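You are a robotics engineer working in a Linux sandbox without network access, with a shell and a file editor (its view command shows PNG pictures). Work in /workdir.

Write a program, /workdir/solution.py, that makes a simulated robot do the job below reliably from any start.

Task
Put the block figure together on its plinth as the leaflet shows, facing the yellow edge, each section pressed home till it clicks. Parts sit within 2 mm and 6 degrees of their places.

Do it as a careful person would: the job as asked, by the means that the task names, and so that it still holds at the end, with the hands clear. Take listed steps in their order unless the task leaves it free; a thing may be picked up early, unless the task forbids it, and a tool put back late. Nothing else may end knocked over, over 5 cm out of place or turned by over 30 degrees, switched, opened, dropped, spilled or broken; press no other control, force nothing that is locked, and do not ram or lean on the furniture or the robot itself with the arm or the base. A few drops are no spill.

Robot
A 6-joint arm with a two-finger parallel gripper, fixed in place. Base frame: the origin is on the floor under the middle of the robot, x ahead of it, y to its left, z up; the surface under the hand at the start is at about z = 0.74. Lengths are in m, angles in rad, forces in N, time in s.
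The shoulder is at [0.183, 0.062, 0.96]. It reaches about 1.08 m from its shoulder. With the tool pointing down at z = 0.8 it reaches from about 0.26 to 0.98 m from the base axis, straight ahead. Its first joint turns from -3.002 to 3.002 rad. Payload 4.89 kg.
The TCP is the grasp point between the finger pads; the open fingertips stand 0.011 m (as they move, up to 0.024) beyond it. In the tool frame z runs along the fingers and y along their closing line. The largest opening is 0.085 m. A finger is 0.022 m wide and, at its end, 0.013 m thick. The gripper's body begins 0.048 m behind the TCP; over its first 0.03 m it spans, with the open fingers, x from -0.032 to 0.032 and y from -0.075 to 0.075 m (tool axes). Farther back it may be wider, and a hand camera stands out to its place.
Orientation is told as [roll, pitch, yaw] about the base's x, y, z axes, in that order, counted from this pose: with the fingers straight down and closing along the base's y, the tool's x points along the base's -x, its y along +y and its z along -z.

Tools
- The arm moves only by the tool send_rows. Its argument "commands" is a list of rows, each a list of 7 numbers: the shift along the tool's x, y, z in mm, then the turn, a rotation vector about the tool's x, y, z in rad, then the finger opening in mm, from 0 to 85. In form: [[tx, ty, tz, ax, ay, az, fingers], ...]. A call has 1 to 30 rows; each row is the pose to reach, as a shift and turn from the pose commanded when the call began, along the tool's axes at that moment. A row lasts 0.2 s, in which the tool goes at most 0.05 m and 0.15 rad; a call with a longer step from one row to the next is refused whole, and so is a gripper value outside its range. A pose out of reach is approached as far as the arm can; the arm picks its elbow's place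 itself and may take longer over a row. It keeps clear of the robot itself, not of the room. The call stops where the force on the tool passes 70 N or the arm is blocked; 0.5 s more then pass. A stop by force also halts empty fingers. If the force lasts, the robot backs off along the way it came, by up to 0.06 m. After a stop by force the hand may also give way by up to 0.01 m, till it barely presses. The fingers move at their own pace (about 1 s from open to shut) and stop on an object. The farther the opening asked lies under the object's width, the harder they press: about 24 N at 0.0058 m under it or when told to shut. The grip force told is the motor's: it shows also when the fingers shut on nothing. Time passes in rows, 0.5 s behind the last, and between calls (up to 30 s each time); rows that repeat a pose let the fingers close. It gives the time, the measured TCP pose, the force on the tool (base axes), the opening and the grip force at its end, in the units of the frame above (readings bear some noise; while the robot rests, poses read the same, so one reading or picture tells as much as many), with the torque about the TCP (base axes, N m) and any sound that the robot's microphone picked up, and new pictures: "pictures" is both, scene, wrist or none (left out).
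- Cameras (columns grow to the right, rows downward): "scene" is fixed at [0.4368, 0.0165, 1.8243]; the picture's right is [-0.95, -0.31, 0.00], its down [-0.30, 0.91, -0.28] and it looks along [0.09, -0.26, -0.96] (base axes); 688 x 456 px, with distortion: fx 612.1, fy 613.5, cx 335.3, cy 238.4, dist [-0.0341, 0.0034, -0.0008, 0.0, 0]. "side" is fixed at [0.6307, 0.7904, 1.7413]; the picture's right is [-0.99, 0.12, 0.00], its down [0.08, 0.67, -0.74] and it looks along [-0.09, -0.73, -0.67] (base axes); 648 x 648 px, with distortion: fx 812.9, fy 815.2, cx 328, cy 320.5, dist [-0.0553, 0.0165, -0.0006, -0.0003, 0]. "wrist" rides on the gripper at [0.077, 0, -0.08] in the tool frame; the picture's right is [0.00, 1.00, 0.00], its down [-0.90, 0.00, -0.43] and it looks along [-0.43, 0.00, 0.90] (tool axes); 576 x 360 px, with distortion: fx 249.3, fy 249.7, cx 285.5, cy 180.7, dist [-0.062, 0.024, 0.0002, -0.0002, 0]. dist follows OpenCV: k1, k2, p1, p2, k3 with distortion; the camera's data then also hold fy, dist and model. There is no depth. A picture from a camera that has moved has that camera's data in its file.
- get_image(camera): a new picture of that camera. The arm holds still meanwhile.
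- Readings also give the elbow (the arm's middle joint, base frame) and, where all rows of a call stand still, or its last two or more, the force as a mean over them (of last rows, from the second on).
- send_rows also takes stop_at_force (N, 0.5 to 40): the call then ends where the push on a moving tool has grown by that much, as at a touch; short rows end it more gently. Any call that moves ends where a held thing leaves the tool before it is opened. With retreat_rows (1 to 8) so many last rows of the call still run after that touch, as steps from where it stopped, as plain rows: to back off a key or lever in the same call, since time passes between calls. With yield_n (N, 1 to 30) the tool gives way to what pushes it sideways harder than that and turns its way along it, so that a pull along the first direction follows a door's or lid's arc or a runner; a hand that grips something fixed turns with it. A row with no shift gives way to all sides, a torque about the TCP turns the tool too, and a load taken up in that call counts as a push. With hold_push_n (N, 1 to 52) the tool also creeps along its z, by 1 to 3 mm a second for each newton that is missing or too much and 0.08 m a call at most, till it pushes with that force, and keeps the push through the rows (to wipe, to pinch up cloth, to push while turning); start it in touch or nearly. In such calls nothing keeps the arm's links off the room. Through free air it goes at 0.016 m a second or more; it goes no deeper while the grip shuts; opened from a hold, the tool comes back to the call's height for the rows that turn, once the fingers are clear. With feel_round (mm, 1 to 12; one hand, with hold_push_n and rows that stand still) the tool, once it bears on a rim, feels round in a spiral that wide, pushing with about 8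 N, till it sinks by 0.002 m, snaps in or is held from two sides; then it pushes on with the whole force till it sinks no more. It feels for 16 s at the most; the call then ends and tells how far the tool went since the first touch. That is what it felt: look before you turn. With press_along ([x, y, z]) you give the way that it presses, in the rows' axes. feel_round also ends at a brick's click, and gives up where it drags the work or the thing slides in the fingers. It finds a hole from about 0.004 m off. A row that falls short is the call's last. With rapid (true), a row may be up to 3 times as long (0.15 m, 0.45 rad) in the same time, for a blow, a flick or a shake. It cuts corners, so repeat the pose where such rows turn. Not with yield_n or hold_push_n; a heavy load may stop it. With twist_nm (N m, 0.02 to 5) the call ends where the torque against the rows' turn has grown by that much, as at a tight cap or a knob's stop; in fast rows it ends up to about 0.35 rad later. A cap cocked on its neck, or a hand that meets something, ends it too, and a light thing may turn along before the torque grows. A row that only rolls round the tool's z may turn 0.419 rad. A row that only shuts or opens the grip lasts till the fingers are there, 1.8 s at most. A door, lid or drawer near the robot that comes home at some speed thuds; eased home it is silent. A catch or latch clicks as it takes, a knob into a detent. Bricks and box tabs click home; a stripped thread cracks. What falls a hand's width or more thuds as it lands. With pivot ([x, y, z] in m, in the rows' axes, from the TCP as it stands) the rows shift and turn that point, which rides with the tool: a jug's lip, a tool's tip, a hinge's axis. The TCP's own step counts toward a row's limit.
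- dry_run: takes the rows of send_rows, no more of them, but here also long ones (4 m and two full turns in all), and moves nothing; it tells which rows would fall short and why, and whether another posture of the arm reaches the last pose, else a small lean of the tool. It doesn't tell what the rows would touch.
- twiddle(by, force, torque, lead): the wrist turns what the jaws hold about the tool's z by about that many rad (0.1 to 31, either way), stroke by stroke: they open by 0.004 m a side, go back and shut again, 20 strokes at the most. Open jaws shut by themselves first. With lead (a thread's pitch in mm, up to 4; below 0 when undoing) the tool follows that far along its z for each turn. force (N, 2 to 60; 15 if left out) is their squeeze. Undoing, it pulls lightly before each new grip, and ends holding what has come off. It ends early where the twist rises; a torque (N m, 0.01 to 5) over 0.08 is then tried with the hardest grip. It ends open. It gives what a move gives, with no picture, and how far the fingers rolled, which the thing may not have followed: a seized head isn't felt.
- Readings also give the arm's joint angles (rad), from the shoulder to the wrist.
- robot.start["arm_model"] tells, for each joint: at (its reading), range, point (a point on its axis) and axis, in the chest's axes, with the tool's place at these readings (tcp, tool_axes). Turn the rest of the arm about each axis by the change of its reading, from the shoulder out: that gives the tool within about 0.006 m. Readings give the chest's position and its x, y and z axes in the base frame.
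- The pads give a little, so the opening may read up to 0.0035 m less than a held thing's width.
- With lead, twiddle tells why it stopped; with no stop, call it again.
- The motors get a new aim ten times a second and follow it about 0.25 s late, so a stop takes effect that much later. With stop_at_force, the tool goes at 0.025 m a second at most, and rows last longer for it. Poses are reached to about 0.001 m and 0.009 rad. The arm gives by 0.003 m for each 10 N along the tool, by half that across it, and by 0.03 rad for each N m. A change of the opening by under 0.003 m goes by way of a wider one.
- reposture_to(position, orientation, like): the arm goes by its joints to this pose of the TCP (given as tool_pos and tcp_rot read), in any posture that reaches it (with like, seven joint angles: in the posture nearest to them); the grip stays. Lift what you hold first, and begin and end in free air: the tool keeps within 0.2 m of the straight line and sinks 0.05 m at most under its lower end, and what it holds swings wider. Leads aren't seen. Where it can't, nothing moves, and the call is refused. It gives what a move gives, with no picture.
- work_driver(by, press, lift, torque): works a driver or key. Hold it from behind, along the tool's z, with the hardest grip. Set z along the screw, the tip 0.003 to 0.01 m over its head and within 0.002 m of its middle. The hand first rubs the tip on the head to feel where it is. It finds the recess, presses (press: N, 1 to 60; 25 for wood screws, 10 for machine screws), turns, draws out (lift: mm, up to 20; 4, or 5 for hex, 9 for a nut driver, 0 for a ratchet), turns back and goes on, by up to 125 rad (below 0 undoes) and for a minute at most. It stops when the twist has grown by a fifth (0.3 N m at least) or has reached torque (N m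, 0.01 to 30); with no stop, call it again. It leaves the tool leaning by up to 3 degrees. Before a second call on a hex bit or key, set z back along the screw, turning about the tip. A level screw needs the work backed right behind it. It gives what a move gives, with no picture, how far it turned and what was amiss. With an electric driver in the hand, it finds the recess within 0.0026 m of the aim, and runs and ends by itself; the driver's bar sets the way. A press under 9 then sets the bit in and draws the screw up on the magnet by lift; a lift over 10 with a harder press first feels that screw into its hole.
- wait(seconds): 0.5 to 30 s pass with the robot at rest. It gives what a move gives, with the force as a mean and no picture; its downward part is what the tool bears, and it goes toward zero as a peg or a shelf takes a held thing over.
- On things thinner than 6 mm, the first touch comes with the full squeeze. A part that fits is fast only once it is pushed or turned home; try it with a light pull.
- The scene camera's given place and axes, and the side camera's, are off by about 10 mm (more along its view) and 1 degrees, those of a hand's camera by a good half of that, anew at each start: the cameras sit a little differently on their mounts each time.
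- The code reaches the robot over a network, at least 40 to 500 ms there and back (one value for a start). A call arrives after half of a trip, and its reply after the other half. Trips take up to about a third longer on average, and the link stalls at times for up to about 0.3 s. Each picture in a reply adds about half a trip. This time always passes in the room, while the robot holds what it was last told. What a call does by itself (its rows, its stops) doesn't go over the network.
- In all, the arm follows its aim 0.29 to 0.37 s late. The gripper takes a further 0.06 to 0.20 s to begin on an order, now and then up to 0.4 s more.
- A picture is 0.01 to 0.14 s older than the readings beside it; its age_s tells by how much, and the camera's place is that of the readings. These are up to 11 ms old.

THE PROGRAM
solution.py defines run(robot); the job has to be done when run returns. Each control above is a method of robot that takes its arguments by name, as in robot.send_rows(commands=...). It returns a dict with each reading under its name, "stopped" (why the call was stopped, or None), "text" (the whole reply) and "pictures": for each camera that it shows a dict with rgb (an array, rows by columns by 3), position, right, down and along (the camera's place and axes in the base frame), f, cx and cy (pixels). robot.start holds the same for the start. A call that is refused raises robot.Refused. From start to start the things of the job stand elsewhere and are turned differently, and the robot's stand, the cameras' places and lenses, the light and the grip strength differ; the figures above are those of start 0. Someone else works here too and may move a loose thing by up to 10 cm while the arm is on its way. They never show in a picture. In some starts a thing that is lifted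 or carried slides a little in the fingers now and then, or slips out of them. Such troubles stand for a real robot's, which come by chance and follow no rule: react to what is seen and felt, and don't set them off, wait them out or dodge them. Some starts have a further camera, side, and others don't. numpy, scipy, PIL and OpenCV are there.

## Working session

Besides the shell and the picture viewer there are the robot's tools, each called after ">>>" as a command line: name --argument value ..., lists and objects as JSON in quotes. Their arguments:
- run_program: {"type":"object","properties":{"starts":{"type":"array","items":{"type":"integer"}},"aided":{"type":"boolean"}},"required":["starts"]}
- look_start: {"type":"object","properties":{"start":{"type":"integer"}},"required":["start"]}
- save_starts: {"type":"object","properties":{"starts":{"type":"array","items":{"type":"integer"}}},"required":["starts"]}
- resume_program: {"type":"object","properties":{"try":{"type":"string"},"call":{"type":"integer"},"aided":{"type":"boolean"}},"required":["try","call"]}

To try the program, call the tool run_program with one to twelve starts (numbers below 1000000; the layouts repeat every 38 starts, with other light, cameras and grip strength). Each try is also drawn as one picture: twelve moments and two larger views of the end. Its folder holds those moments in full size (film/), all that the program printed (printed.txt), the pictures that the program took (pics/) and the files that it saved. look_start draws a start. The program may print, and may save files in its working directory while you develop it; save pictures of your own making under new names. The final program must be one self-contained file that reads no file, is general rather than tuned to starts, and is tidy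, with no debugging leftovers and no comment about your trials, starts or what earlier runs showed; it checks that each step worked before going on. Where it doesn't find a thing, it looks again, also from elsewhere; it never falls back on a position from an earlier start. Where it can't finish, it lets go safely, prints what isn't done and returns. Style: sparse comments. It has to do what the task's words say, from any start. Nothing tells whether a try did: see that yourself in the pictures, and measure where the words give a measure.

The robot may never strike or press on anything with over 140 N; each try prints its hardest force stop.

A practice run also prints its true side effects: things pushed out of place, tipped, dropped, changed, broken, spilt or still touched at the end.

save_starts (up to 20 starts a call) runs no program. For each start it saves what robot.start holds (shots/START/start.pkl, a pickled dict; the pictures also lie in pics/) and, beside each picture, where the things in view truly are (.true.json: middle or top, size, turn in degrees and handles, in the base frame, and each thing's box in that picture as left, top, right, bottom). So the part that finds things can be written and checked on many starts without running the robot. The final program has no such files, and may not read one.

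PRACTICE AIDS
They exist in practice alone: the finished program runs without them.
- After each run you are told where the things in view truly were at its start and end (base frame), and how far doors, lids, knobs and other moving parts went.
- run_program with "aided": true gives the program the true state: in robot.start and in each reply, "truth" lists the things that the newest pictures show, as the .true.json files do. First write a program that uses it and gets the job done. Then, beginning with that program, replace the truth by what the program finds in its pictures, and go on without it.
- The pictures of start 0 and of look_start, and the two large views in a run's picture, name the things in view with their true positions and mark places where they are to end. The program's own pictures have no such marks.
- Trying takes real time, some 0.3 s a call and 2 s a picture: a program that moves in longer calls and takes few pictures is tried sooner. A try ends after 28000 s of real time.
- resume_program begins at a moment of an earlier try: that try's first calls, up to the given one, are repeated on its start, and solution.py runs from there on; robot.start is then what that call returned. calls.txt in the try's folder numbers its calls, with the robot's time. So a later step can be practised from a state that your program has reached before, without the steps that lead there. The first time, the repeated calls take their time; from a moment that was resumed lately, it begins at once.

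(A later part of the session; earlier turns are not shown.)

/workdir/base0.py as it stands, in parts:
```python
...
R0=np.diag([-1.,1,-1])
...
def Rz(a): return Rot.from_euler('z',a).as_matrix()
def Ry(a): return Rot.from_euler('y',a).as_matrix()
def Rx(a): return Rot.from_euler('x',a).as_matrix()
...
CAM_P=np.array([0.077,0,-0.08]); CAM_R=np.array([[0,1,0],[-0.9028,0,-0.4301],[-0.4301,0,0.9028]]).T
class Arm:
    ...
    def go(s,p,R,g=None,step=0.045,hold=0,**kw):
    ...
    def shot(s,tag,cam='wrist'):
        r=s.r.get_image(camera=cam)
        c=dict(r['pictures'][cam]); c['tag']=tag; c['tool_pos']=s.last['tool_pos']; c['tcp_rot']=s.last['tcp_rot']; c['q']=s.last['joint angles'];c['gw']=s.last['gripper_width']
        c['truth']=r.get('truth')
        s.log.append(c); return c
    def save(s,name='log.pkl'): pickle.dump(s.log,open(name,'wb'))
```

View /workdir/v/m.png

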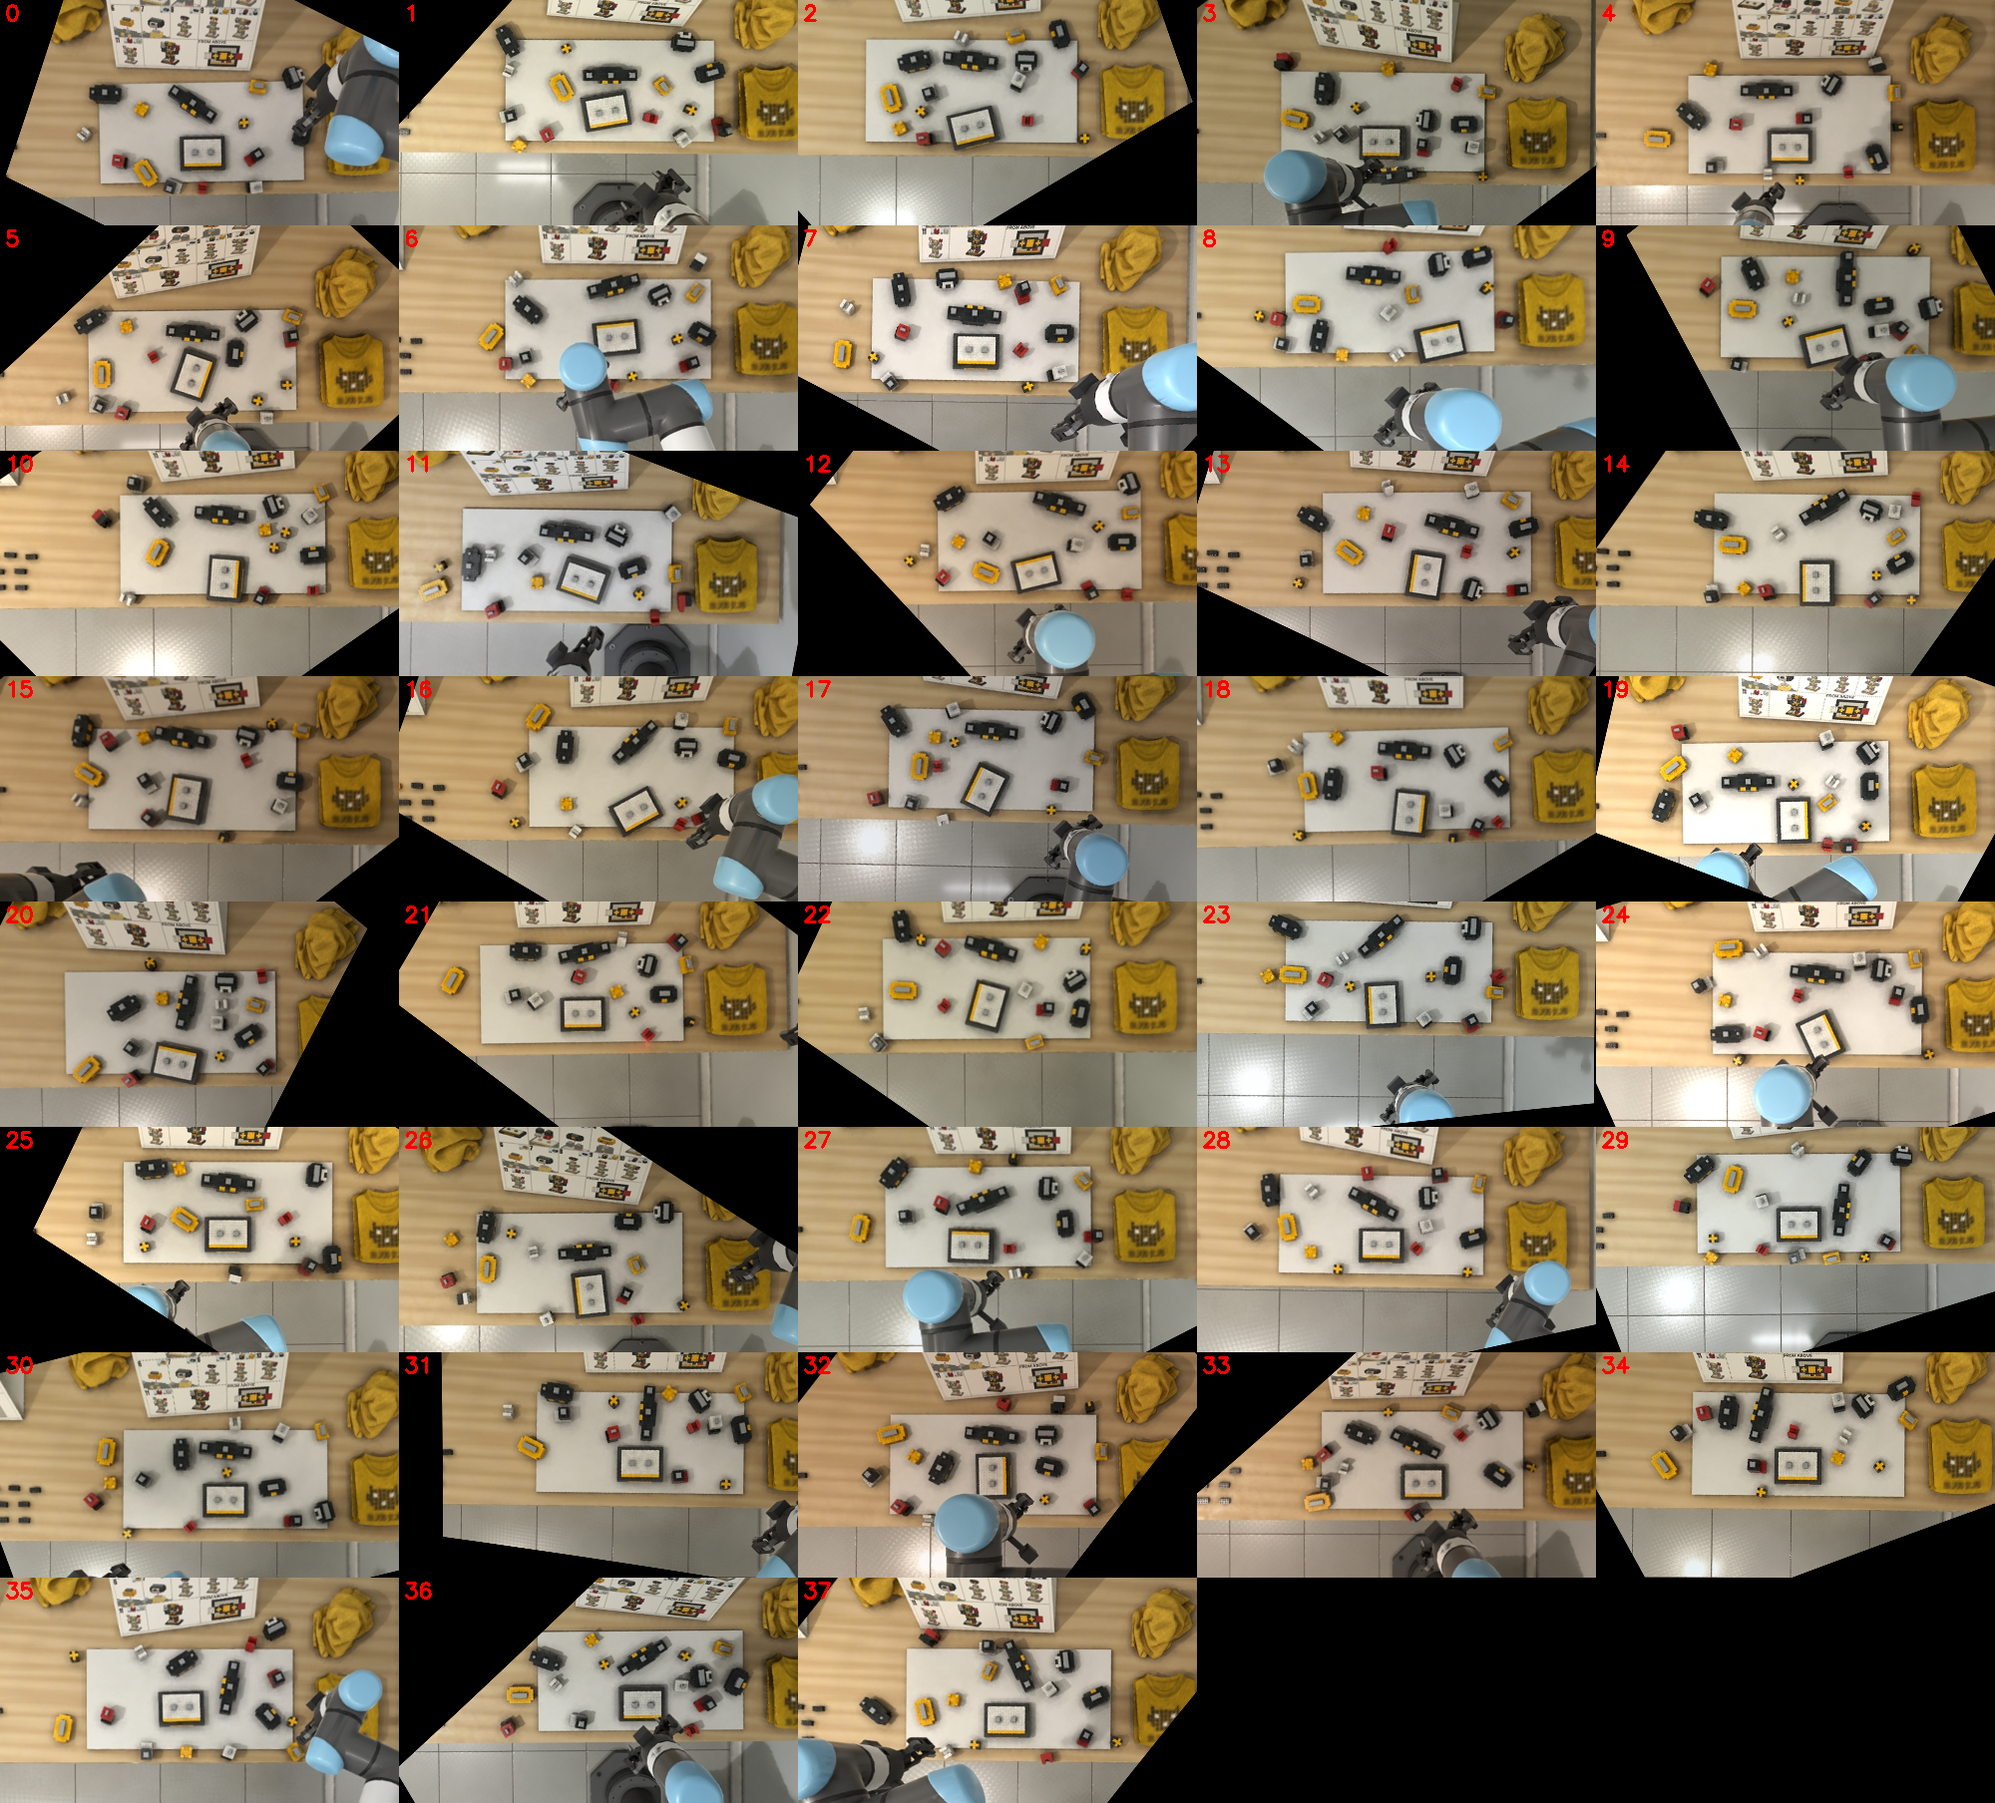

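```bash
cd /workdir; cat > ex3.py <<'E'
import time
def tip(w): return 0.011+np.sqrt(.05715**2-(w/2-.006)**2)-.044
def wrap(a): return (a+np.pi)%(2*np.pi)-np.pi
def az(p): return np.arctan2(p[1],p[0]-0.06)-0.2
def goyaw(a,p,y,g=None,**kw):
    while True:
        cur=a.last['tcp_rot'][2]; rel=wrap(cur-az(a.p)); dy=wrap(y-az(p))-rel+az(p)-az(a.p)
        if abs(dy)<2.8: break
        a.go((a.p+p)/2,Rz(cur+dy/2)@R0)
    return a.go(p,Rz(y)@R0,g,**kw)
def brief(t,r): print(t,round(time.time()%1000,1),{k:v for k,v in r.items() if k not in('text','pictures','truth','chest position','chest axes','elbow','joint angles')})
def run(robot):
    a=Arm(robot)
    T={}
    for x in robot.start['truth']: T.setdefault(x['name'],[]).append(x)
    for w in (85,48,24,0):
        goyaw(a,np.array([0.47,-0.37,0.748+tip(w/1000)+0.01]),0,w,hold=5)
        r=a.go(a.p-[0,0,0.02],a.R,step=0.001,stop_at_force=4); brief(('touch',w,tip(w/1000)+.748),r)
        r=robot.wait(seconds=0.5); a.last=r; brief('w',r)
        a.go(a.p+[0,0,0.05],a.R)
        a.shot('fingers')
    pl=T['figure plinth'][0]; Yp=np.radians(pl['yaw']); Op=np.array([*pl['centre'][:2],0.748])+Rz(Yp)@[0,0.0005,0]
    plan=[('white-booted leg',(-20,0,24),(0,8),(0,0),18,32),('red-booted leg',(20,0,24),(0,8),(0,0),18,32),('hip section',(0,0,60),(0,0),(0,0),3,48),
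     ('belly section',(0,0,78),(0,0),(0,0),3,48),('chest section',(0,0,96),(0,0),(0,0),4,48),('neck section',(0,0,120),(0,0),(0,0),3,32),
     ('snout section',(0,0,138),(0,4),(0,-4),3,56),('brow section',(0,0,156),(0,0),(0,0),4,48),('little crown',(0,0,180),(0,0),(0,0),3,32),
     ('figure ear',(-36,0,180),(0,0),(0,0),4,24),('figure ear',(36,0,180),(0,0),(0,0),4,24),
     ('white-sleeved arm',(-64,0,120),(4,0),(-8,0),22,32),('red-sleeved arm',(64,0,120),(-4,0),(8,0),22,32),
     ('white figure hand',(-72,0,162),(0,0),(0,0),4,24),('red figure hand',(72,0,162),(0,0),(0,0),4,24)]
    top=0.80
    for name,goal,org,gxy,gz,w in plan:
        print('=====',name)
        x=T[name].pop(); Y=np.radians(x['yaw'])
        O=np.array([*x['centre'][:2],x['foot_top_z'][0]])+Rz(Y)@[org[0]/1000,org[1]/1000,0]
        G=np.array([gxy[0]/1000,gxy[1]/1000,gz/1000+tip(w/1000)])
        k=min((0,np.pi),key=lambda k:max(abs(wrap(Y+k-az(O))),abs(wrap(Yp+k-az(Op)))))
        p=O+Rz(Y)@G
        hi=top+0.06
        goyaw(a,np.array([p[0],p[1],hi]),Y+k,min(85,w+20))
        a.go(p+[0,0,0.05],Rz(Y+k)@R0); a.shot('pre '+name)
        a.go(p,Rz(Y+k)@R0,step=0.02)
        r=a.go(p,Rz(Y+k)@R0,0); brief('grip',r)
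        a.go([p[0],p[1],hi],a.R); a.shot('held '+name)
        q=Op+Rz(Yp)@(np.array(goal)/1000+G)
        goyaw(a,np.array([q[0],q[1],hi]),Yp+k)
        a.go(q+[0,0,0.014],Rz(Yp+k)@R0)
        r=a.go(q+[0,0,0.012],Rz(Yp+k)@R0); brief(('hover',q.round(4)),r); a.shot('hover '+name)
        r=a.go(q-[0,0,0.004],Rz(Yp+k)@R0,step=0.001,stop_at_force=5); brief('touch',r)
        r=robot.send_rows(commands=[[0,0,0,0,0,0,0]]*5,hold_push_n=25,feel_round=3); a.last=r; brief('feel',r); print(r['text'])
        a.shot('in '+name)
        r=a.go(a.p,a.R,min(85,w+16)); brief('open',r)
        top=max(top,0.748+goal[2]/1000+x['size'][2])
        a.go([q[0],q[1],top+0.05],a.R); c=a.shot('after '+name)
        print([t for t in c['truth'] if t['name'] in(name,'figure plinth')])
    a.save()
E
cat base0.py ex3.py > solution.py
```

```text
(no output)
```

>>> run_program --starts '[5]' --aided true

```text
start 5: the program ran to its end; ended at 499 s after 277 calls; force stops 0; side effects: none; picture: runs/006_start5/film.png
truly, at the start (base frame, m): figure plinth middle [0.594, -0.199, 0.765], turned -65.0 degrees; white-booted leg middle [0.738, 0.064, 0.771], turned 109.0 degrees; red-booted leg middle [0.46, -0.487, 0.771], turned -126.0 degrees; hip section middle [0.55, -0.335, 0.762], turned -51.0 degrees; belly section middle [0.795, -0.008, 0.762], turned -46.0 degrees; chest section middle [0.686, -0.29, 0.765], turned -141.0 degrees; neck section middle [0.503, -0.538, 0.762], turned 24.0 degrees; snout section middle [0.597, -0.431, 0.762], turned 83.0 degrees; brow section middle [0.931, -0.098, 0.765], turned 76.0 degrees; little crown middle [0.843, -0.163, 0.76], turned 145.0 degrees; figure ear middle [0.401, -0.281, 0.76], turned -60.0 degrees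; figure ear middle [0.371, -0.377, 0.76], turned -133.0 degrees; white-sleeved arm middle [0.345, -0.265, 0.766], turned -136.0 degrees; red-sleeved arm middle [0.667, 0.03, 0.774], turned 25.0 degrees; white figure hand middle [0.829, 0.127, 0.755], turned 65.0 degrees; red figure hand middle [0.721, -0.155, 0.763], turned 164.0 degrees
truly, at the end (base frame, m): figure plinth middle [0.593, -0.201, 0.765], turned -61.0 degrees; white-booted leg middle [0.574, -0.184, 0.795], turned -61.0 degrees; red-booted leg middle [0.597, -0.226, 0.795], turned -61.0 degrees; hip section middle [0.592, -0.201, 0.822], turned -61.0 degrees; belly section middle [0.592, -0.201, 0.84], turned -61.0 degrees; chest section middle [0.592, -0.201, 0.861], turned -61.0 degrees; neck section middle [0.592, -0.201, 0.882], turned -61.0 degrees; snout section middle [0.605, -0.343, 0.762], turned 85.0 degrees; brow section middle [0.592, -0.201, 0.903], turned -60.0 degrees; little crown middle [0.592, -0.201, 0.923], turned -60.0 degrees; figure ear middle [0.61, -0.232, 0.923], turned -61.0 degrees; figure ear middle [0.574, -0.169, 0.924], turned -61.0 degrees; white-sleeved arm middle [0.559, -0.142, 0.894], turned -61.0 degrees; red-sleeved arm middle [0.626, -0.26, 0.894], turned -61.0 degrees; white figure hand middle [0.848, -0.069, 0.76], turned 33.0 degrees; red figure hand middle [0.628, -0.264, 0.926], turned -65.0 degrees
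[5.585, -0.349]}
touch 779.5 {'stopped': "stopped in row 8: the force on the tool changed by as much as was asked; the commanded pose now lies on the row's line, as far along as the tool got", 't': 489.1, 'tool_pos': [0.6245, -0.265, 0.9476], 'tcp_rot': [0.004, 0.002, 2.004], 'ft_force': [-0.3, 0.0, 1.4], 'moment': [0.02, 0.01, 0.05], 'gripper_width': 0.0238, 'finger_force': 31.6, "joints allow a turn about the tool's z of": [5.585, -0.349], 'stopped in row 8': "the force on the tool changed by as much as was asked; the commanded pose now lies on the row's line, as far along as the tool got"}
feel 793.6 {'stopped': 'stopped in row 5: it sank and bears again, or is held from two sides; the commanded pose is now the measured one', 't': 495.7, 'tool_pos': [0.6277, -0.2643, 0.938], 'tcp_rot': [0.0, -0.005, 2.012], 'ft_force': [-1.4, 2.6, 2.6], 'mean force': [0.01, -0.34, 8.34], 'moment': [0.03, 0.02, 0.01], 'gripper_width': 0.0238, 'finger_force': 31.8, "joints allow a turn about the tool's z of": [5.585, -0.349], 'the tool went since the first touch': [0.0036, 0.0007, -0.0094], 'heard': 'snap', 'stopped in row 5': 'it sank and bears again, or is held from two sides; the commanded pose is now the measured one'}
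t: 495.7
tool_pos: [0.6277, -0.2643, 0.938]
tcp_rot: [0.0, -0.005, 2.012]
ft_force: [-1.4, 2.6, 2.6]
mean force: [0.01, -0.34, 8.34]
moment: [0.03, 0.02, 0.01]
gripper_width: 0.0238
finger_force: 31.8
joint angles: [-0.653, 0.387, 0.0, 1.641, 2.023, 1.567, -2.665]
elbow: [0.1911, -0.0923, 1.3541]
joints allow a turn about the tool's z of: [5.585, -0.349]
the tool went since the first touch: [0.0036, 0.0007, -0.0094]
chest position: [-0.0001, -0.0002, 0.9601]
chest axes: [[1.0, 0.0, 0.0], [0.0, 1.0, 0.0001], [0.0, -0.0001, 1.0]]
heard: snap
stopped in row 5: it sank and bears again, or is held from two sides; the commanded pose is now the measured one
open 796.9 {'stopped': None, 't': 497.4, 'tool_pos': [0.6285, -0.2645, 0.937], 'tcp_rot': [-0.002, -0.005, 2.012], 'ft_force': [-0.7, 0.8, 0.8], 'mean force': [-0.39, 0.58, 0.22], 'moment': [0.02, -0.01, -0.02], 'gripper_width': 0.0403, 'finger_force': 0.0, "joints allow a turn about the tool's z of": [5.585, -0.349]}
[{'name': 'figure plinth', 'centre': [0.593, -0.201, 0.765], 'size': [0.14, 0.105, 0.034], 'yaw': -61.0, 'tilt': 0, 'foot_top_z': [0.748, 0.781]}, {'name': 'red figure hand', 'centre': [0.628, -0.264, 0.926], 'size': [0.032, 0.024, 0.03], 'yaw': -65.0, 'tilt': 0, 'foot_top_z': [0.91, 0.941]}]
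```

```bash
cd /workdir; grep -E "^(=====|touch|feel|grip |w |\('|\[)" runs/006_start5/printed.txt | sed -E "s/\"joints allow[^]]*\]//; s/'stopped in row [0-9]+': .*//; s/the force on the tool changed by as much as was asked; the commanded pose now lies on the row's line, as far along as the tool got/F/; s/; the commanded pose is now the measured one//; s/'size': [^]]*\], //g; s/'(tool_pos|tcp_rot|ft_force|moment|gripper_width|finger_force|stopped)': //g; s/'name': 'figure plinth'/P/; s/, 'foot_top_z': [^]]*\]//g" | cut -c1-330
```

```text
('touch', 85, np.float64(0.7589758172181029)) 115.8 {"stopped in row 14: F", 't': 6.8, [0.4698, -0.3699, 0.7588], [0.0, 0.0, 0.0], [0.2, 0.3, 1.1], [0.01, 0.02, 0.0], 0.085, 0.2, , 
w 118.7 {None, 't': 8.1, [0.4698, -0.3699, 0.7588], [0.0, 0.0, 0.0], [-0.2, -0.5, -0.5], 'mean force': [0.06, -0.03, 0.51], [0.0, 0.0, -0.01], 0.085, 0.2}
('touch', 48, np.float64(0.7692413357136418)) 125.7 {"stopped in row 13: F", 't': 14.9, [0.4688, -0.3701, 0.7691], [0.0, 0.0, 0.0], [0.1, -0.4, -0.7], [0.01, -0.02, 0.01], 0.0482, 0.0, , 
w 128.6 {None, 't': 16.1, [0.4688, -0.3701, 0.7691], [0.0, 0.0, 0.0], [-0.7, 0.4, 0.1], 'mean force': [-0.2, -0.06, 0.35], [-0.04, -0.01, 0.02], 0.0482, 0.0}
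('touch', 24, np.float64(0.7718341666605573)) 135.2 {"stopped in row 12: F", 't': 22.7, [0.4706, -0.3704, 0.7717], [0.0, 0.0, 0.0], [-0.1, -0.6, 0.6], [0.0, -0.01, -0.02], 0.0245, 0.1, , 
w 137.9 {None, 't': 23.8, [0.4706, -0.3704, 0.7717], [0.0, 0.0, 0.0], [0.0, 0.1, -0.4], 'mean force': [-0.02, -0.28, 0.2], [0.03, -0.03, 0.01], 0.0245, 0.1}
('touch', 0, np.float64(0.7718341666605573)) 146.2 {"stopped in row 12: F", 't': 30.4, [0.4698, -0.3698, 0.7717], [0.0, 0.0, 0.0], [-0.6, 0.0, -0.1], [0.01, 0.01, 0.01], 0.0, 21.6, , 
w 149.5 {None, 't': 31.5, [0.4698, -0.3698, 0.7717], [0.0, 0.0, 0.0], [0.0, 0.1, 0.1], 'mean force': [-0.01, -0.07, 0.24], [0.01, -0.02, 0.01], 0.0, 24.4}
===== white-booted leg
grip 162.1 {None, 't': 41.0, [0.7301, 0.0612, 0.7896], [0.0, 0.002, 1.895], [0.6, -0.2, -0.1], [0.01, 0.0, 0.02], 0.0321, 31.8, }
('hover', array([ 0.586 , -0.1807,  0.8133])) 179.9 {None, 't': 50.6, [0.5862, -0.1811, 0.8248], [-0.002, -0.002, -1.14], [0.1, 0.2, 0.6], [0.0, 0.0, -0.04], 0.0321, 32.0, }
touch 185.4 {"stopped in row 6: F", 't': 52.7, [0.5863, -0.1811, 0.8229], [0.0, 0.0, -1.138], [-0.7, -0.5, 0.0], [0.01, -0.05, -0.02], 0.0321, 31.7, , 
feel 208.8 {'stopped in row 5: it sank and bears again, or is held from two sides', 't': 61.1, [0.5836, -0.1774, 0.8134], [-0.002, 0.003, -1.14], [-0.5, -0.3, -0.1], 'mean force': [-0.45, 0.14, 8.13], [0.03, 0.01, 0.01], 0.0321, 31.8, , 'the tool went since the first touch': [-0.0028, 0.0037, -0.0094], 'heard': 'snap', 
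[{P, 'centre': [0.594, -0.199, 0.765], 'yaw': -65.0, 'tilt': 0}, {'name': 'white-booted leg', 'centre': [0.576, -0.181, 0.795], 'yaw': -65.0, 'tilt': 0}]
===== red-booted leg
grip 223.8 {None, 't': 70.9, [0.4661, -0.4922, 0.7893], [0.002, -0.002, -2.201], [-0.7, 0.1, -0.4], [-0.01, 0.01, -0.01], 0.0321, 32.2, }
('hover', array([ 0.6029, -0.2169,  0.8133])) 235.7 {None, 't': 76.9, [0.6027, -0.2168, 0.8253], [-0.002, -0.003, -1.131], [-0.5, 0.5, -0.4], [0.01, 0.0, -0.01], 0.0321, 31.5, }
touch 240.6 {"stopped in row 7: F", 't': 79.2, [0.6034, -0.2168, 0.8229], [0.002, 0.005, -1.131], [0.2, 1.0, 0.3], [0.01, -0.01, -0.03], 0.0321, 31.9, , 
feel 254.1 {'stopped in row 5: it sank and bears again, or is held from two sides', 't': 85.4, [0.604, -0.2211, 0.8132], [-0.002, 0.003, -1.131], [0.5, 0.2, 1.5], 'mean force': [-0.77, 0.59, 8.03], [-0.09, -0.04, 0.01], 0.0321, 32.4, , 'the tool went since the first touch': [0.0006, -0.0042, -0.0095], 'heard': 'snap', 
[{P, 'centre': [0.594, -0.199, 0.765], 'yaw': -65.0, 'tilt': 0}, {'name': 'red-booted leg', 'centre': [0.597, -0.224, 0.795], 'yaw': -65.0, 'tilt': 0}]
===== hip section
grip 265.9 {None, 't': 94.7, [0.5496, -0.3352, 0.7724], [0.002, 0.005, -0.89], [-0.6, 0.4, 0.7], [0.03, 0.0, -0.04], 0.0481, 31.2, }
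('hover', array([ 0.5945, -0.1988,  0.8322])) 273.8 {None, 't': 100.0, [0.5945, -0.1988, 0.8442], [0.004, 0.005, -1.131], [0.4, -0.7, -1.0], [-0.01, 0.01, 0.02], 0.0481, 31.3, }
touch 278.0 {"stopped in row 8: F", 't': 102.4, [0.5937, -0.199, 0.8408], [0.004, 0.005, -1.131], [-1.4, -0.2, -1.0], [0.0, 0.03, 0.04], 0.0481, 31.0, , 
feel 282.6 {'stopped in row 5: it sank and bears again, or is held from two sides', 't': 105.2, [0.5937, -0.1989, 0.8326], [-0.005, 0.005, -1.131], [-0.3, -0.9, -0.2], 'mean force': [-2.92, 1.12, 8.5], [0.0, 0.02, -0.02], 0.0481, 31.7, , 'the tool went since the first touch': [-0.0003, 0.0, -0.0079], 'heard': 'snap', 
[{P, 'centre': [0.594, -0.199, 0.765], 'yaw': -65.0, 'tilt': 0}, {'name': 'hip section', 'centre': [0.594, -0.199, 0.822], 'yaw': -65.0, 'tilt': 0}]
===== belly section
grip 294.6 {None, 't': 117.0, [0.7953, -0.0074, 0.7728], [0.002, 0.002, -0.81], [0.6, -0.2, 0.4], [0.0, -0.02, -0.01], 0.048, 32.0, }
('hover', array([ 0.5945, -0.1988,  0.8502])) 301.3 {None, 't': 122.8, [0.5949, -0.1983, 0.8615], [0.0, -0.002, -1.14], [0.0, 0.1, -0.3], [0.04, 0.01, 0.03], 0.048, 31.9, }
touch 304.9 {"stopped in row 6: F", 't': 124.9, [0.5946, -0.1989, 0.8597], [0.0, -0.002, -1.138], [-0.9, -0.7, 0.8], [-0.02, 0.02, 0.03], 0.048, 31.2, , 
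feel 311.9 {'stopped in row 5: it sank and bears again, or is held from two sides', 't': 128.8, [0.5932, -0.1986, 0.8506], [0.005, -0.002, -1.14], [-1.6, 0.3, 1.4], 'mean force': [-2.31, 0.18, 8.52], [-0.05, 0.06, 0.01], 0.048, 31.2, , 'the tool went since the first touch': [-0.0019, 0.0002, -0.0088], 'heard': 'snap', 
[{P, 'centre': [0.594, -0.199, 0.765], 'yaw': -65.0, 'tilt': 0}, {'name': 'belly section', 'centre': [0.594, -0.199, 0.84], 'yaw': -65.0, 'tilt': 0}]
===== chest section
grip 322.3 {None, 't': 139.4, [0.6862, -0.2902, 0.774], [0.006, -0.002, -2.458], [-0.1, 0.8, 3.1], [0.09, -0.05, 0.02], 0.048, 31.5, }
('hover', array([ 0.5945, -0.1988,  0.8692])) 329.7 {None, 't': 146.1, [0.5943, -0.1993, 0.8815], [0.004, -0.002, -1.129], [0.7, -1.3, -1.3], [0.02, 0.01, 0.02], 0.048, 31.3, }
touch 333.2 {"stopped in row 7: F", 't': 148.5, [0.5939, -0.1993, 0.8787], [0.002, -0.002, -1.129], [-0.7, 0.8, -0.8], [-0.02, 0.03, -0.02], 0.048, 31.4, , 
feel 337.3 {'stopped in row 5: it sank and bears again, or is held from two sides', 't': 151.3, [0.5934, -0.1993, 0.8705], [0.005, 0.002, -1.131], [-0.2, -0.6, 0.6], 'mean force': [-2.31, 1.08, 7.64], [-0.02, 0.01, -0.03], 0.048, 31.4, , 'the tool went since the first touch': [-0.0005, 0.0001, -0.008], 'heard': 'snap', 
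[{P, 'centre': [0.594, -0.199, 0.765], 'yaw': -65.0, 'tilt': 0}, {'name': 'chest section', 'centre': [0.594, -0.199, 0.861], 'yaw': -65.0, 'tilt': 0}]
===== neck section
grip 348.2 {None, 't': 162.3, [0.5031, -0.5381, 0.774], [-0.002, -0.004, 0.424], [-0.3, 0.9, -0.6], [0.0, 0.02, -0.05], 0.0321, 31.8, }
('hover', array([ 0.5945, -0.1988,  0.8943])) 356.6 {None, 't': 169.3, [0.5942, -0.1992, 0.9061], [0.003, 0.0, -1.133], [-0.4, 0.7, -0.1], [0.04, 0.01, 0.03], 0.0321, 31.9, }
touch 364.9 {"stopped in row 16: F", 't': 173.6, [0.5937, -0.1996, 0.8941], [0.002, 0.0, -1.133], [0.8, -0.3, 0.7], [-0.04, 0.04, -0.03], 0.0321, 32.2, , 'heard': 'snap', 
feel 380.7 {'stopped in row 5: it sank and bears again, or is held from two sides', 't': 180.5, [0.5934, -0.1992, 0.8939], [0.008, -0.012, -1.129], [0.9, 1.0, 0.5], 'mean force': [0.46, 0.15, 8.09], [0.03, 0.06, 0.02], 0.0321, 31.9, , 'the tool went since the first touch': [-0.0002, 0.0007, 0.0], 
[{P, 'centre': [0.594, -0.199, 0.765], 'yaw': -64.0, 'tilt': 0}, {'name': 'neck section', 'centre': [0.594, -0.199, 0.882], 'yaw': -65.0, 'tilt': 0}]
===== snout section
grip 395.1 {None, 't': 193.1, [0.5978, -0.4312, 0.7721], [0.0, 0.0, 1.45], [0.0, 0.0, 2.1], [0.0, 0.04, -0.01], 0.0, 22.3, }
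('hover', array([ 0.5908, -0.2005,  0.9087])) 401.7 {None, 't': 201.1, [0.5914, -0.1999, 0.9205], [0.0, 0.002, -1.14], [1.0, 1.1, 0.2], [0.01, -0.04, 0.06], 0.0, 25.4, }
touch 404.9 {"stopped in row 4: F", 't': 202.9, [0.5912, -0.2002, 0.9197], [0.0, 0.002, -1.14], [0.9, -0.3, 0.4], [-0.01, -0.02, 0.02], 0.0, 25.2, , 
feel 426.0 {None, 't': 220.4, [0.5876, -0.199, 0.9199], [0.003, -0.007, -1.141], [1.2, -4.1, 9.7], 'mean force': [0.65, -2.89, 7.9], [-0.04, -0.09, -0.04], 0.0, 25.6, , 'the tool went since the first touch': [-0.0037, 0.0011, 0.0]}
[{P, 'centre': [0.594, -0.199, 0.765], 'yaw': -64.0, 'tilt': 0}, {'name': 'snout section', 'centre': [0.605, -0.343, 0.762], 'yaw': 85.0, 'tilt': 0}]
===== brow section
grip 437.9 {None, 't': 233.7, [0.9301, -0.097, 0.7735], [-0.002, -0.003, 1.326], [0.3, -0.2, -0.3], [-0.03, -0.01, -0.04], 0.048, 31.1, }
('hover', array([ 0.5945, -0.1988,  0.9292])) 445.6 {None, 't': 242.3, [0.5942, -0.1989, 0.9419], [0.002, 0.002, -1.141], [0.1, -0.1, -0.6], [0.05, -0.04, 0.0], 0.048, 31.4, }
touch 450.0 {None, 't': 246.8, [0.5952, -0.1993, 0.9252], [0.0, 0.001, -1.133], [-0.9, -0.1, -0.5], [0.05, 0.0, 0.01], 0.048, 31.3, }
feel 465.1 {'stopped in row 5: it sank and bears again, or is held from two sides', 't': 256.8, [0.5922, -0.1968, 0.9116], [0.015, -0.003, -1.138], [0.5, 0.2, 3.3], 'mean force': [0.05, 0.39, 7.24], [-0.03, 0.06, 0.02], 0.048, 31.3, , 'the tool went since the first touch': [-0.0023, 0.0021, -0.0003], 
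[{P, 'centre': [0.594, -0.198, 0.765], 'yaw': -64.0, 'tilt': 0}, {'name': 'brow section', 'centre': [0.592, -0.196, 0.903], 'yaw': -65.0, 'tilt': 0}]
===== little crown
grip 475.5 {None, 't': 268.6, [0.8432, -0.1634, 0.7748], [-0.007, -0.003, -0.611], [-0.4, 0.3, 0.2], [-0.01, -0.02, 0.02], 0.0319, 32.1, }
('hover', array([ 0.5945, -0.1988,  0.9543])) 487.4 {None, 't': 277.2, [0.5944, -0.199, 0.9655], [0.003, -0.003, 2.006], [-0.3, 0.0, 0.5], [0.01, 0.0, -0.01], 0.0319, 31.8, }
touch 492.9 {None, 't': 281.4, [0.5943, -0.1986, 0.9507], [-0.004, 0.0, 2.014], [0.1, -0.3, 0.0], [0.01, 0.0, 0.01], 0.0319, 31.8, }
feel 511.4 {'stopped in row 5: it sank and bears again, or is held from two sides', 't': 290.3, [0.5928, -0.1951, 0.9371], [0.004, -0.003, 2.012], [0.1, -0.3, 1.5], 'mean force': [-0.72, -0.06, 8.22], [-0.04, 0.01, -0.02], 0.0319, 31.7, , 'the tool went since the first touch': [-0.0016, 0.004, -0.0091], 'heard': 'snap', 
[{P, 'centre': [0.594, -0.198, 0.765], 'yaw': -64.0, 'tilt': 0}, {'name': 'little crown', 'centre': [0.593, -0.195, 0.923], 'yaw': -65.0, 'tilt': 0}]
===== figure ear
grip 523.2 {None, 't': 306.6, [0.3707, -0.3768, 0.7758], [0.003, 0.0, -2.326], [-0.4, 0.8, 0.3], [0.0, 0.0, 0.0], 0.0239, 31.6, }
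('hover', array([ 0.5792, -0.1662,  0.9558])) 531.7 {None, 't': 313.6, [0.5792, -0.1669, 0.9675], [0.002, -0.007, -1.131], [0.0, -0.4, 0.0], [0.01, 0.01, -0.01], 0.0239, 31.8, }
touch 535.9 {None, 't': 317.8, [0.5787, -0.1666, 0.9515], [-0.002, 0.005, -1.131], [-1.0, 0.0, 0.4], [0.02, 0.02, -0.03], 0.0239, 32.2, }
feel 566.9 {None, 't': 335.7, [0.578, -0.1649, 0.9439], [0.0, 0.009, -1.126], [-3.0, 3.5, 8.8], 'mean force': [-1.43, 2.66, 7.91], [0.08, 0.08, -0.09], 0.0239, 32.0, , 'the tool went since the first touch': [-0.0004, 0.0008, -0.0019]}
[{P, 'centre': [0.594, -0.199, 0.765], 'yaw': -64.0, 'tilt': 0}, {'name': 'figure ear', 'centre': [0.401, -0.281, 0.76], 'yaw': -60.0, 'tilt': 0}, {'name': 'figure ear', 'centre': [0.582, -0.169, 0.928], 'yaw': -65.0, 'tilt': 22}]
===== figure ear
grip 579.5 {None, 't': 346.5, [0.4007, -0.2815, 0.7759], [-0.002, -0.002, -1.046], [-0.2, 0.5, 0.3], [0.03, 0.01, 0.0], 0.024, 32.0, }
('hover', array([ 0.6097, -0.2314,  0.9558])) 588.0 {None, 't': 353.7, [0.6104, -0.2306, 0.9678], [0.003, 0.005, -1.129], [0.4, 0.8, -1.2], [-0.02, 0.02, 0.01], 0.024, 32.4, }
touch 594.6 {None, 't': 358.3, [0.6096, -0.2317, 0.9532], [0.0, -0.002, -1.138], [0.0, -0.2, 0.6], [0.01, -0.01, 0.01], 0.024, 32.0, }
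feel 601.1 {'stopped in row 5: it sank and bears again, or is held from two sides', 't': 361.4, [0.61, -0.2329, 0.9382], [-0.002, 0.014, -1.138], [-0.9, 0.5, 2.5], 'mean force': [-0.04, 0.11, 4.6], [0.0, -0.01, 0.01], 0.024, 32.0, , 'the tool went since the first touch': [0.0, -0.0007, -0.0008], 'heard': 'snap', 
[{P, 'centre': [0.594, -0.199, 0.765], 'yaw': -64.0, 'tilt': 0}, {'name': 'figure ear', 'centre': [0.61, -0.233, 0.923], 'yaw': -65.0, 'tilt': 0}, {'name': 'figure ear', 'centre': [0.583, -0.171, 0.928], 'yaw': -66.0, 'tilt': 21}]
===== white-sleeved arm
grip 614.0 {None, 't': 372.9, [0.3478, -0.262, 0.7863], [0.0, 0.0, -2.374], [0.6, 0.4, 0.9], [-0.03, -0.01, 0.02], 0.0318, 31.6, }
('hover', array([ 0.564 , -0.1335,  0.9133])) 623.3 {None, 't': 379.9, [0.5645, -0.134, 0.9261], [0.002, -0.002, -1.135], [-0.2, 0.1, -0.5], [0.01, -0.01, 0.0], 0.0318, 31.7, }
touch 627.5 {"stopped in row 8: F", 't': 382.6, [0.5642, -0.134, 0.922], [0.002, -0.002, -1.135], [-1.3, -0.2, 0.6], [0.0, 0.02, 0.02], 0.0318, 31.3, , 
feel 633.0 {'stopped in row 5: it sank and bears again, or is held from two sides', 't': 385.3, [0.5632, -0.1336, 0.9136], [-0.002, -0.003, -1.134], [0.8, -1.4, 2.0], 'mean force': [-2.42, 1.31, 9.01], [0.13, 0.02, 0.02], 0.0318, 32.0, , 'the tool went since the first touch': [-0.0007, 0.0005, -0.008], 'heard': 'snap', 
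[{P, 'centre': [0.594, -0.199, 0.765], 'yaw': -64.0, 'tilt': 0}, {'name': 'white-sleeved arm', 'centre': [0.565, -0.137, 0.894], 'yaw': -65.0, 'tilt': 0}]
===== red-sleeved arm
grip 645.0 {None, 't': 396.5, [0.6703, 0.0313, 0.7935], [0.004, -0.001, 0.431], [-0.2, 0.2, 0.2], [-0.01, 0.01, 0.0], 0.032, 32.0, }
('hover', array([ 0.6249, -0.264 ,  0.9133])) 656.5 {None, 't': 403.9, [0.6247, -0.2642, 0.9254], [0.002, -0.001, -1.134], [0.7, -0.7, -0.7], [-0.02, -0.02, 0.02], 0.032, 31.7, }
touch 663.6 {"stopped in row 16: F", 't': 408.0, [0.625, -0.2637, 0.9137], [-0.002, 0.004, -1.135], [-0.7, 0.0, 1.3], [0.04, -0.11, 0.03], 0.032, 31.8, , 'heard': 'snap', 
feel 693.2 {None, 't': 425.4, [0.6298, -0.2652, 0.9127], [-0.011, 0.018, -1.068], [-10.8, 1.8, 10.0], 'mean force': [-0.82, -0.01, 7.36], [0.14, 0.31, 0.32], 0.032, 31.6, , 'the tool went since the first touch': [0.0048, -0.0015, -0.0009]}
[{P, 'centre': [0.593, -0.201, 0.765], 'yaw': -61.0, 'tilt': 0}, {'name': 'red-sleeved arm', 'centre': [0.626, -0.26, 0.894], 'yaw': -61.0, 'tilt': 0}]
===== white figure hand
grip 705.1 {None, 't': 438.6, [0.8292, 0.1265, 0.7672], [-0.002, 0.003, 1.131], [-0.4, 0.4, 0.0], [-0.01, 0.01, -0.03], 0.0239, 31.7, }
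('hover', array([ 0.564 , -0.1335,  0.9378])) 714.3 {None, 't': 447.2, [0.5642, -0.1334, 0.9494], [-0.003, 0.002, -1.14], [-0.8, 0.5, 0.7], [-0.01, 0.0, -0.02], 0.0239, 31.9, }
touch 718.0 {"stopped in row 7: F", 't': 449.7, [0.563, -0.1339, 0.9471], [-0.003, 0.002, -1.14], [-0.1, -1.6, 0.8], [0.02, 0.01, 0.0], 0.0239, 31.7, , 
feel 748.8 {None, 't': 467.1, [0.5605, -0.1366, 0.9466], [0.005, -0.009, -1.152], [2.6, 0.1, 5.4], 'mean force': [-0.21, 0.22, 7.81], [-0.02, -0.04, -0.02], 0.0239, 32.1, , 'the tool went since the first touch': [-0.0026, -0.0026, 0.0]}
[{P, 'centre': [0.593, -0.201, 0.765], 'yaw': -61.0, 'tilt': 0}, {'name': 'white figure hand', 'centre': [0.837, -0.058, 0.768], 'yaw': 46.0, 'tilt': 66}]
===== red figure hand
grip 761.8 {None, 't': 478.0, [0.721, -0.1552, 0.7762], [0.0, -0.003, -0.276], [-0.3, 0.3, 0.0], [-0.01, 0.02, -0.01], 0.0238, 31.8, }
('hover', array([ 0.6249, -0.264 ,  0.9378])) 775.0 {None, 't': 486.6, [0.6244, -0.2637, 0.9503], [0.004, 0.004, 2.004], [-0.1, -0.1, 0.3], [0.01, 0.01, -0.01], 0.0238, 31.7, }
touch 779.5 {"stopped in row 8: F", 't': 489.1, [0.6245, -0.265, 0.9476], [0.004, 0.002, 2.004], [-0.3, 0.0, 1.4], [0.02, 0.01, 0.05], 0.0238, 31.6, , 
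feel 793.6 {'stopped in row 5: it sank and bears again, or is held from two sides', 't': 495.7, [0.6277, -0.2643, 0.938], [0.0, -0.005, 2.012], [-1.4, 2.6, 2.6], 'mean force': [0.01, -0.34, 8.34], [0.03, 0.02, 0.01], 0.0238, 31.8, , 'the tool went since the first touch': [0.0036, 0.0007, -0.0094], 'heard': 'snap', 
[{P, 'centre': [0.593, -0.201, 0.765], 'yaw': -61.0, 'tilt': 0}, {'name': 'red figure hand', 'centre': [0.628, -0.264, 0.926], 'yaw': -65.0, 'tilt': 0}]
```

View /workdir/runs/006_start5/film.png

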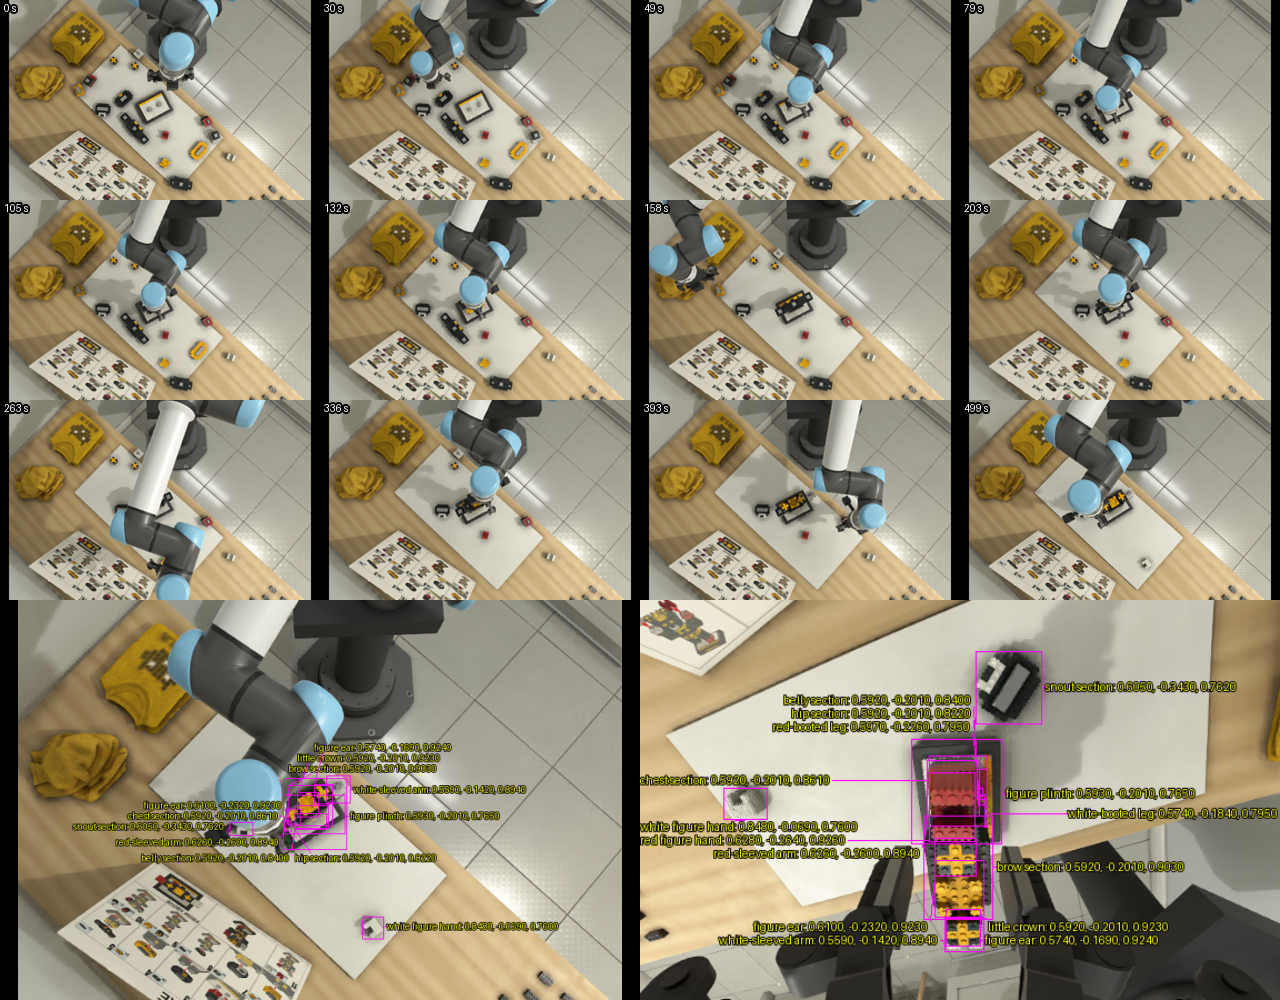

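```bash
cd /workdir; cat > ex4.py <<'E'
import time
def wrap(a): return (a+np.pi)%(2*np.pi)-np.pi
def az(p): return np.arctan2(p[1],p[0]-0.06)-0.2
def run(robot):
    a=Arm(robot); t0=time.time(); print('T',t0%10000)
    T=robot.start['truth']; rng=np.random.default_rng(int(abs(a.p[0]*1e4)+abs(robot.start['pictures']['wrist']['position'][1]*1e5)))
    U=np.array([.7071,.7071,0]);V=np.array([.7071,-.7071,0])
    C=np.array([x['centre'] for x in T]); u=C@U; v=C@V
    uc,vc=(u.min()+u.max())/2,(v.min()+v.max())/2
    meta=[]
    def view(tgt,yaw,tilt,h,g,roll=0,off=0):
        R=Rz(yaw)@Ry(tilt)@Rx(roll)@R0
        al=R@CAM_R@Rx(off)@[0,0,1]
        cp=tgt+al*(h/al[2]); p=cp-R@CAM_P
        if p[2]<0.84 or max(p@V,cp@V)>v.max()+0.01+0.4*(min(p[2],cp[2])-.84) or (min(p@U,cp@U)<u.min()-0.03 and p[2]<.88) or np.hypot(p[0]-.06,p[1])>0.9 or np.hypot(p[0]-.06,p[1])<0.3: return None
        if abs(wrap(yaw-az(p)))>2.6: return None
        return p,R,g,wrap(yaw-az(p))
    def do(w):
        p,R,g,rel=w
        if abs(rel-a.rel)>2.5: 
            m=(p+a.p)/2; a.go(m,Rz(az(m)+(rel+a.rel)/2)@R0)
        d=a.R.T@(p-a.p); wv=Rot.from_matrix(a.R.T@R).as_rotvec()
        n=int(max(1,np.ceil(np.linalg.norm(d)/0.08),np.ceil(np.linalg.norm(wv)/0.3)))
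        a.last=robot.send_rows(commands=[[float(x) for x in (*(d*1000*k/n),*(wv*k/n),g)] for k in list(range(1,n+1))+[n]],rapid=True)
        a.rel=rel; a.g=g
        if a.last['stopped']: print(a.last['stopped'])
        c=a.shot('')
    a.rel=wrap(-az(a.p))
    pts=[(-.24,-.05),(0,-.05),(.24,-.05),(.24,.08),(0,.08),(-.24,.08)]
    for k,(du,dv) in enumerate(pts):
        tgt=(uc+du)*U+(vc+dv)*V+[0,0,.75]
        w=view(tgt,-np.pi/4+rng.normal()*.2,rng.uniform(0,.3),rng.uniform(.26,.32),85)
        if w: do(w)
    ws=[]
    pl=[x for x in T if x['name']=='figure plinth']
    odd=[x for x in T if x['tilt']>3]; oth=[x for x in T if x['tilt']<=3 and x not in pl]
    lst=pl*3+odd+[x for x in odd if x['tilt']>40]*2+[x for x in oth if 'white figure' in x['name']]
    lst+=[oth[i] for i in rng.permutation(len(oth))[:max(3,17-len(lst))]]
    for x in lst:
        for _ in range(50):
            w=view(np.array(x['centre'])+np.r_[rng.normal(size=2)*.012,0],rng.uniform(-np.pi,np.pi),rng.uniform(-.35,.3),rng.uniform(.13,.2),rng.choice([85,85,70,55,45]),rng.normal()*.12)
            if w: ws.append(w); break
    while ws:
        i=min(range(len(ws)),key=lambda i:max(np.linalg.norm(ws[i][0]-a.p)/.08,abs(ws[i][3]-a.rel)/.3)); do(ws.pop(i))
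    a.save(); print('T',time.time()%10000,time.time()-t0,len(a.log))
E
cat base0.py ex4.py > solution.py
```

```text
(no output)
```

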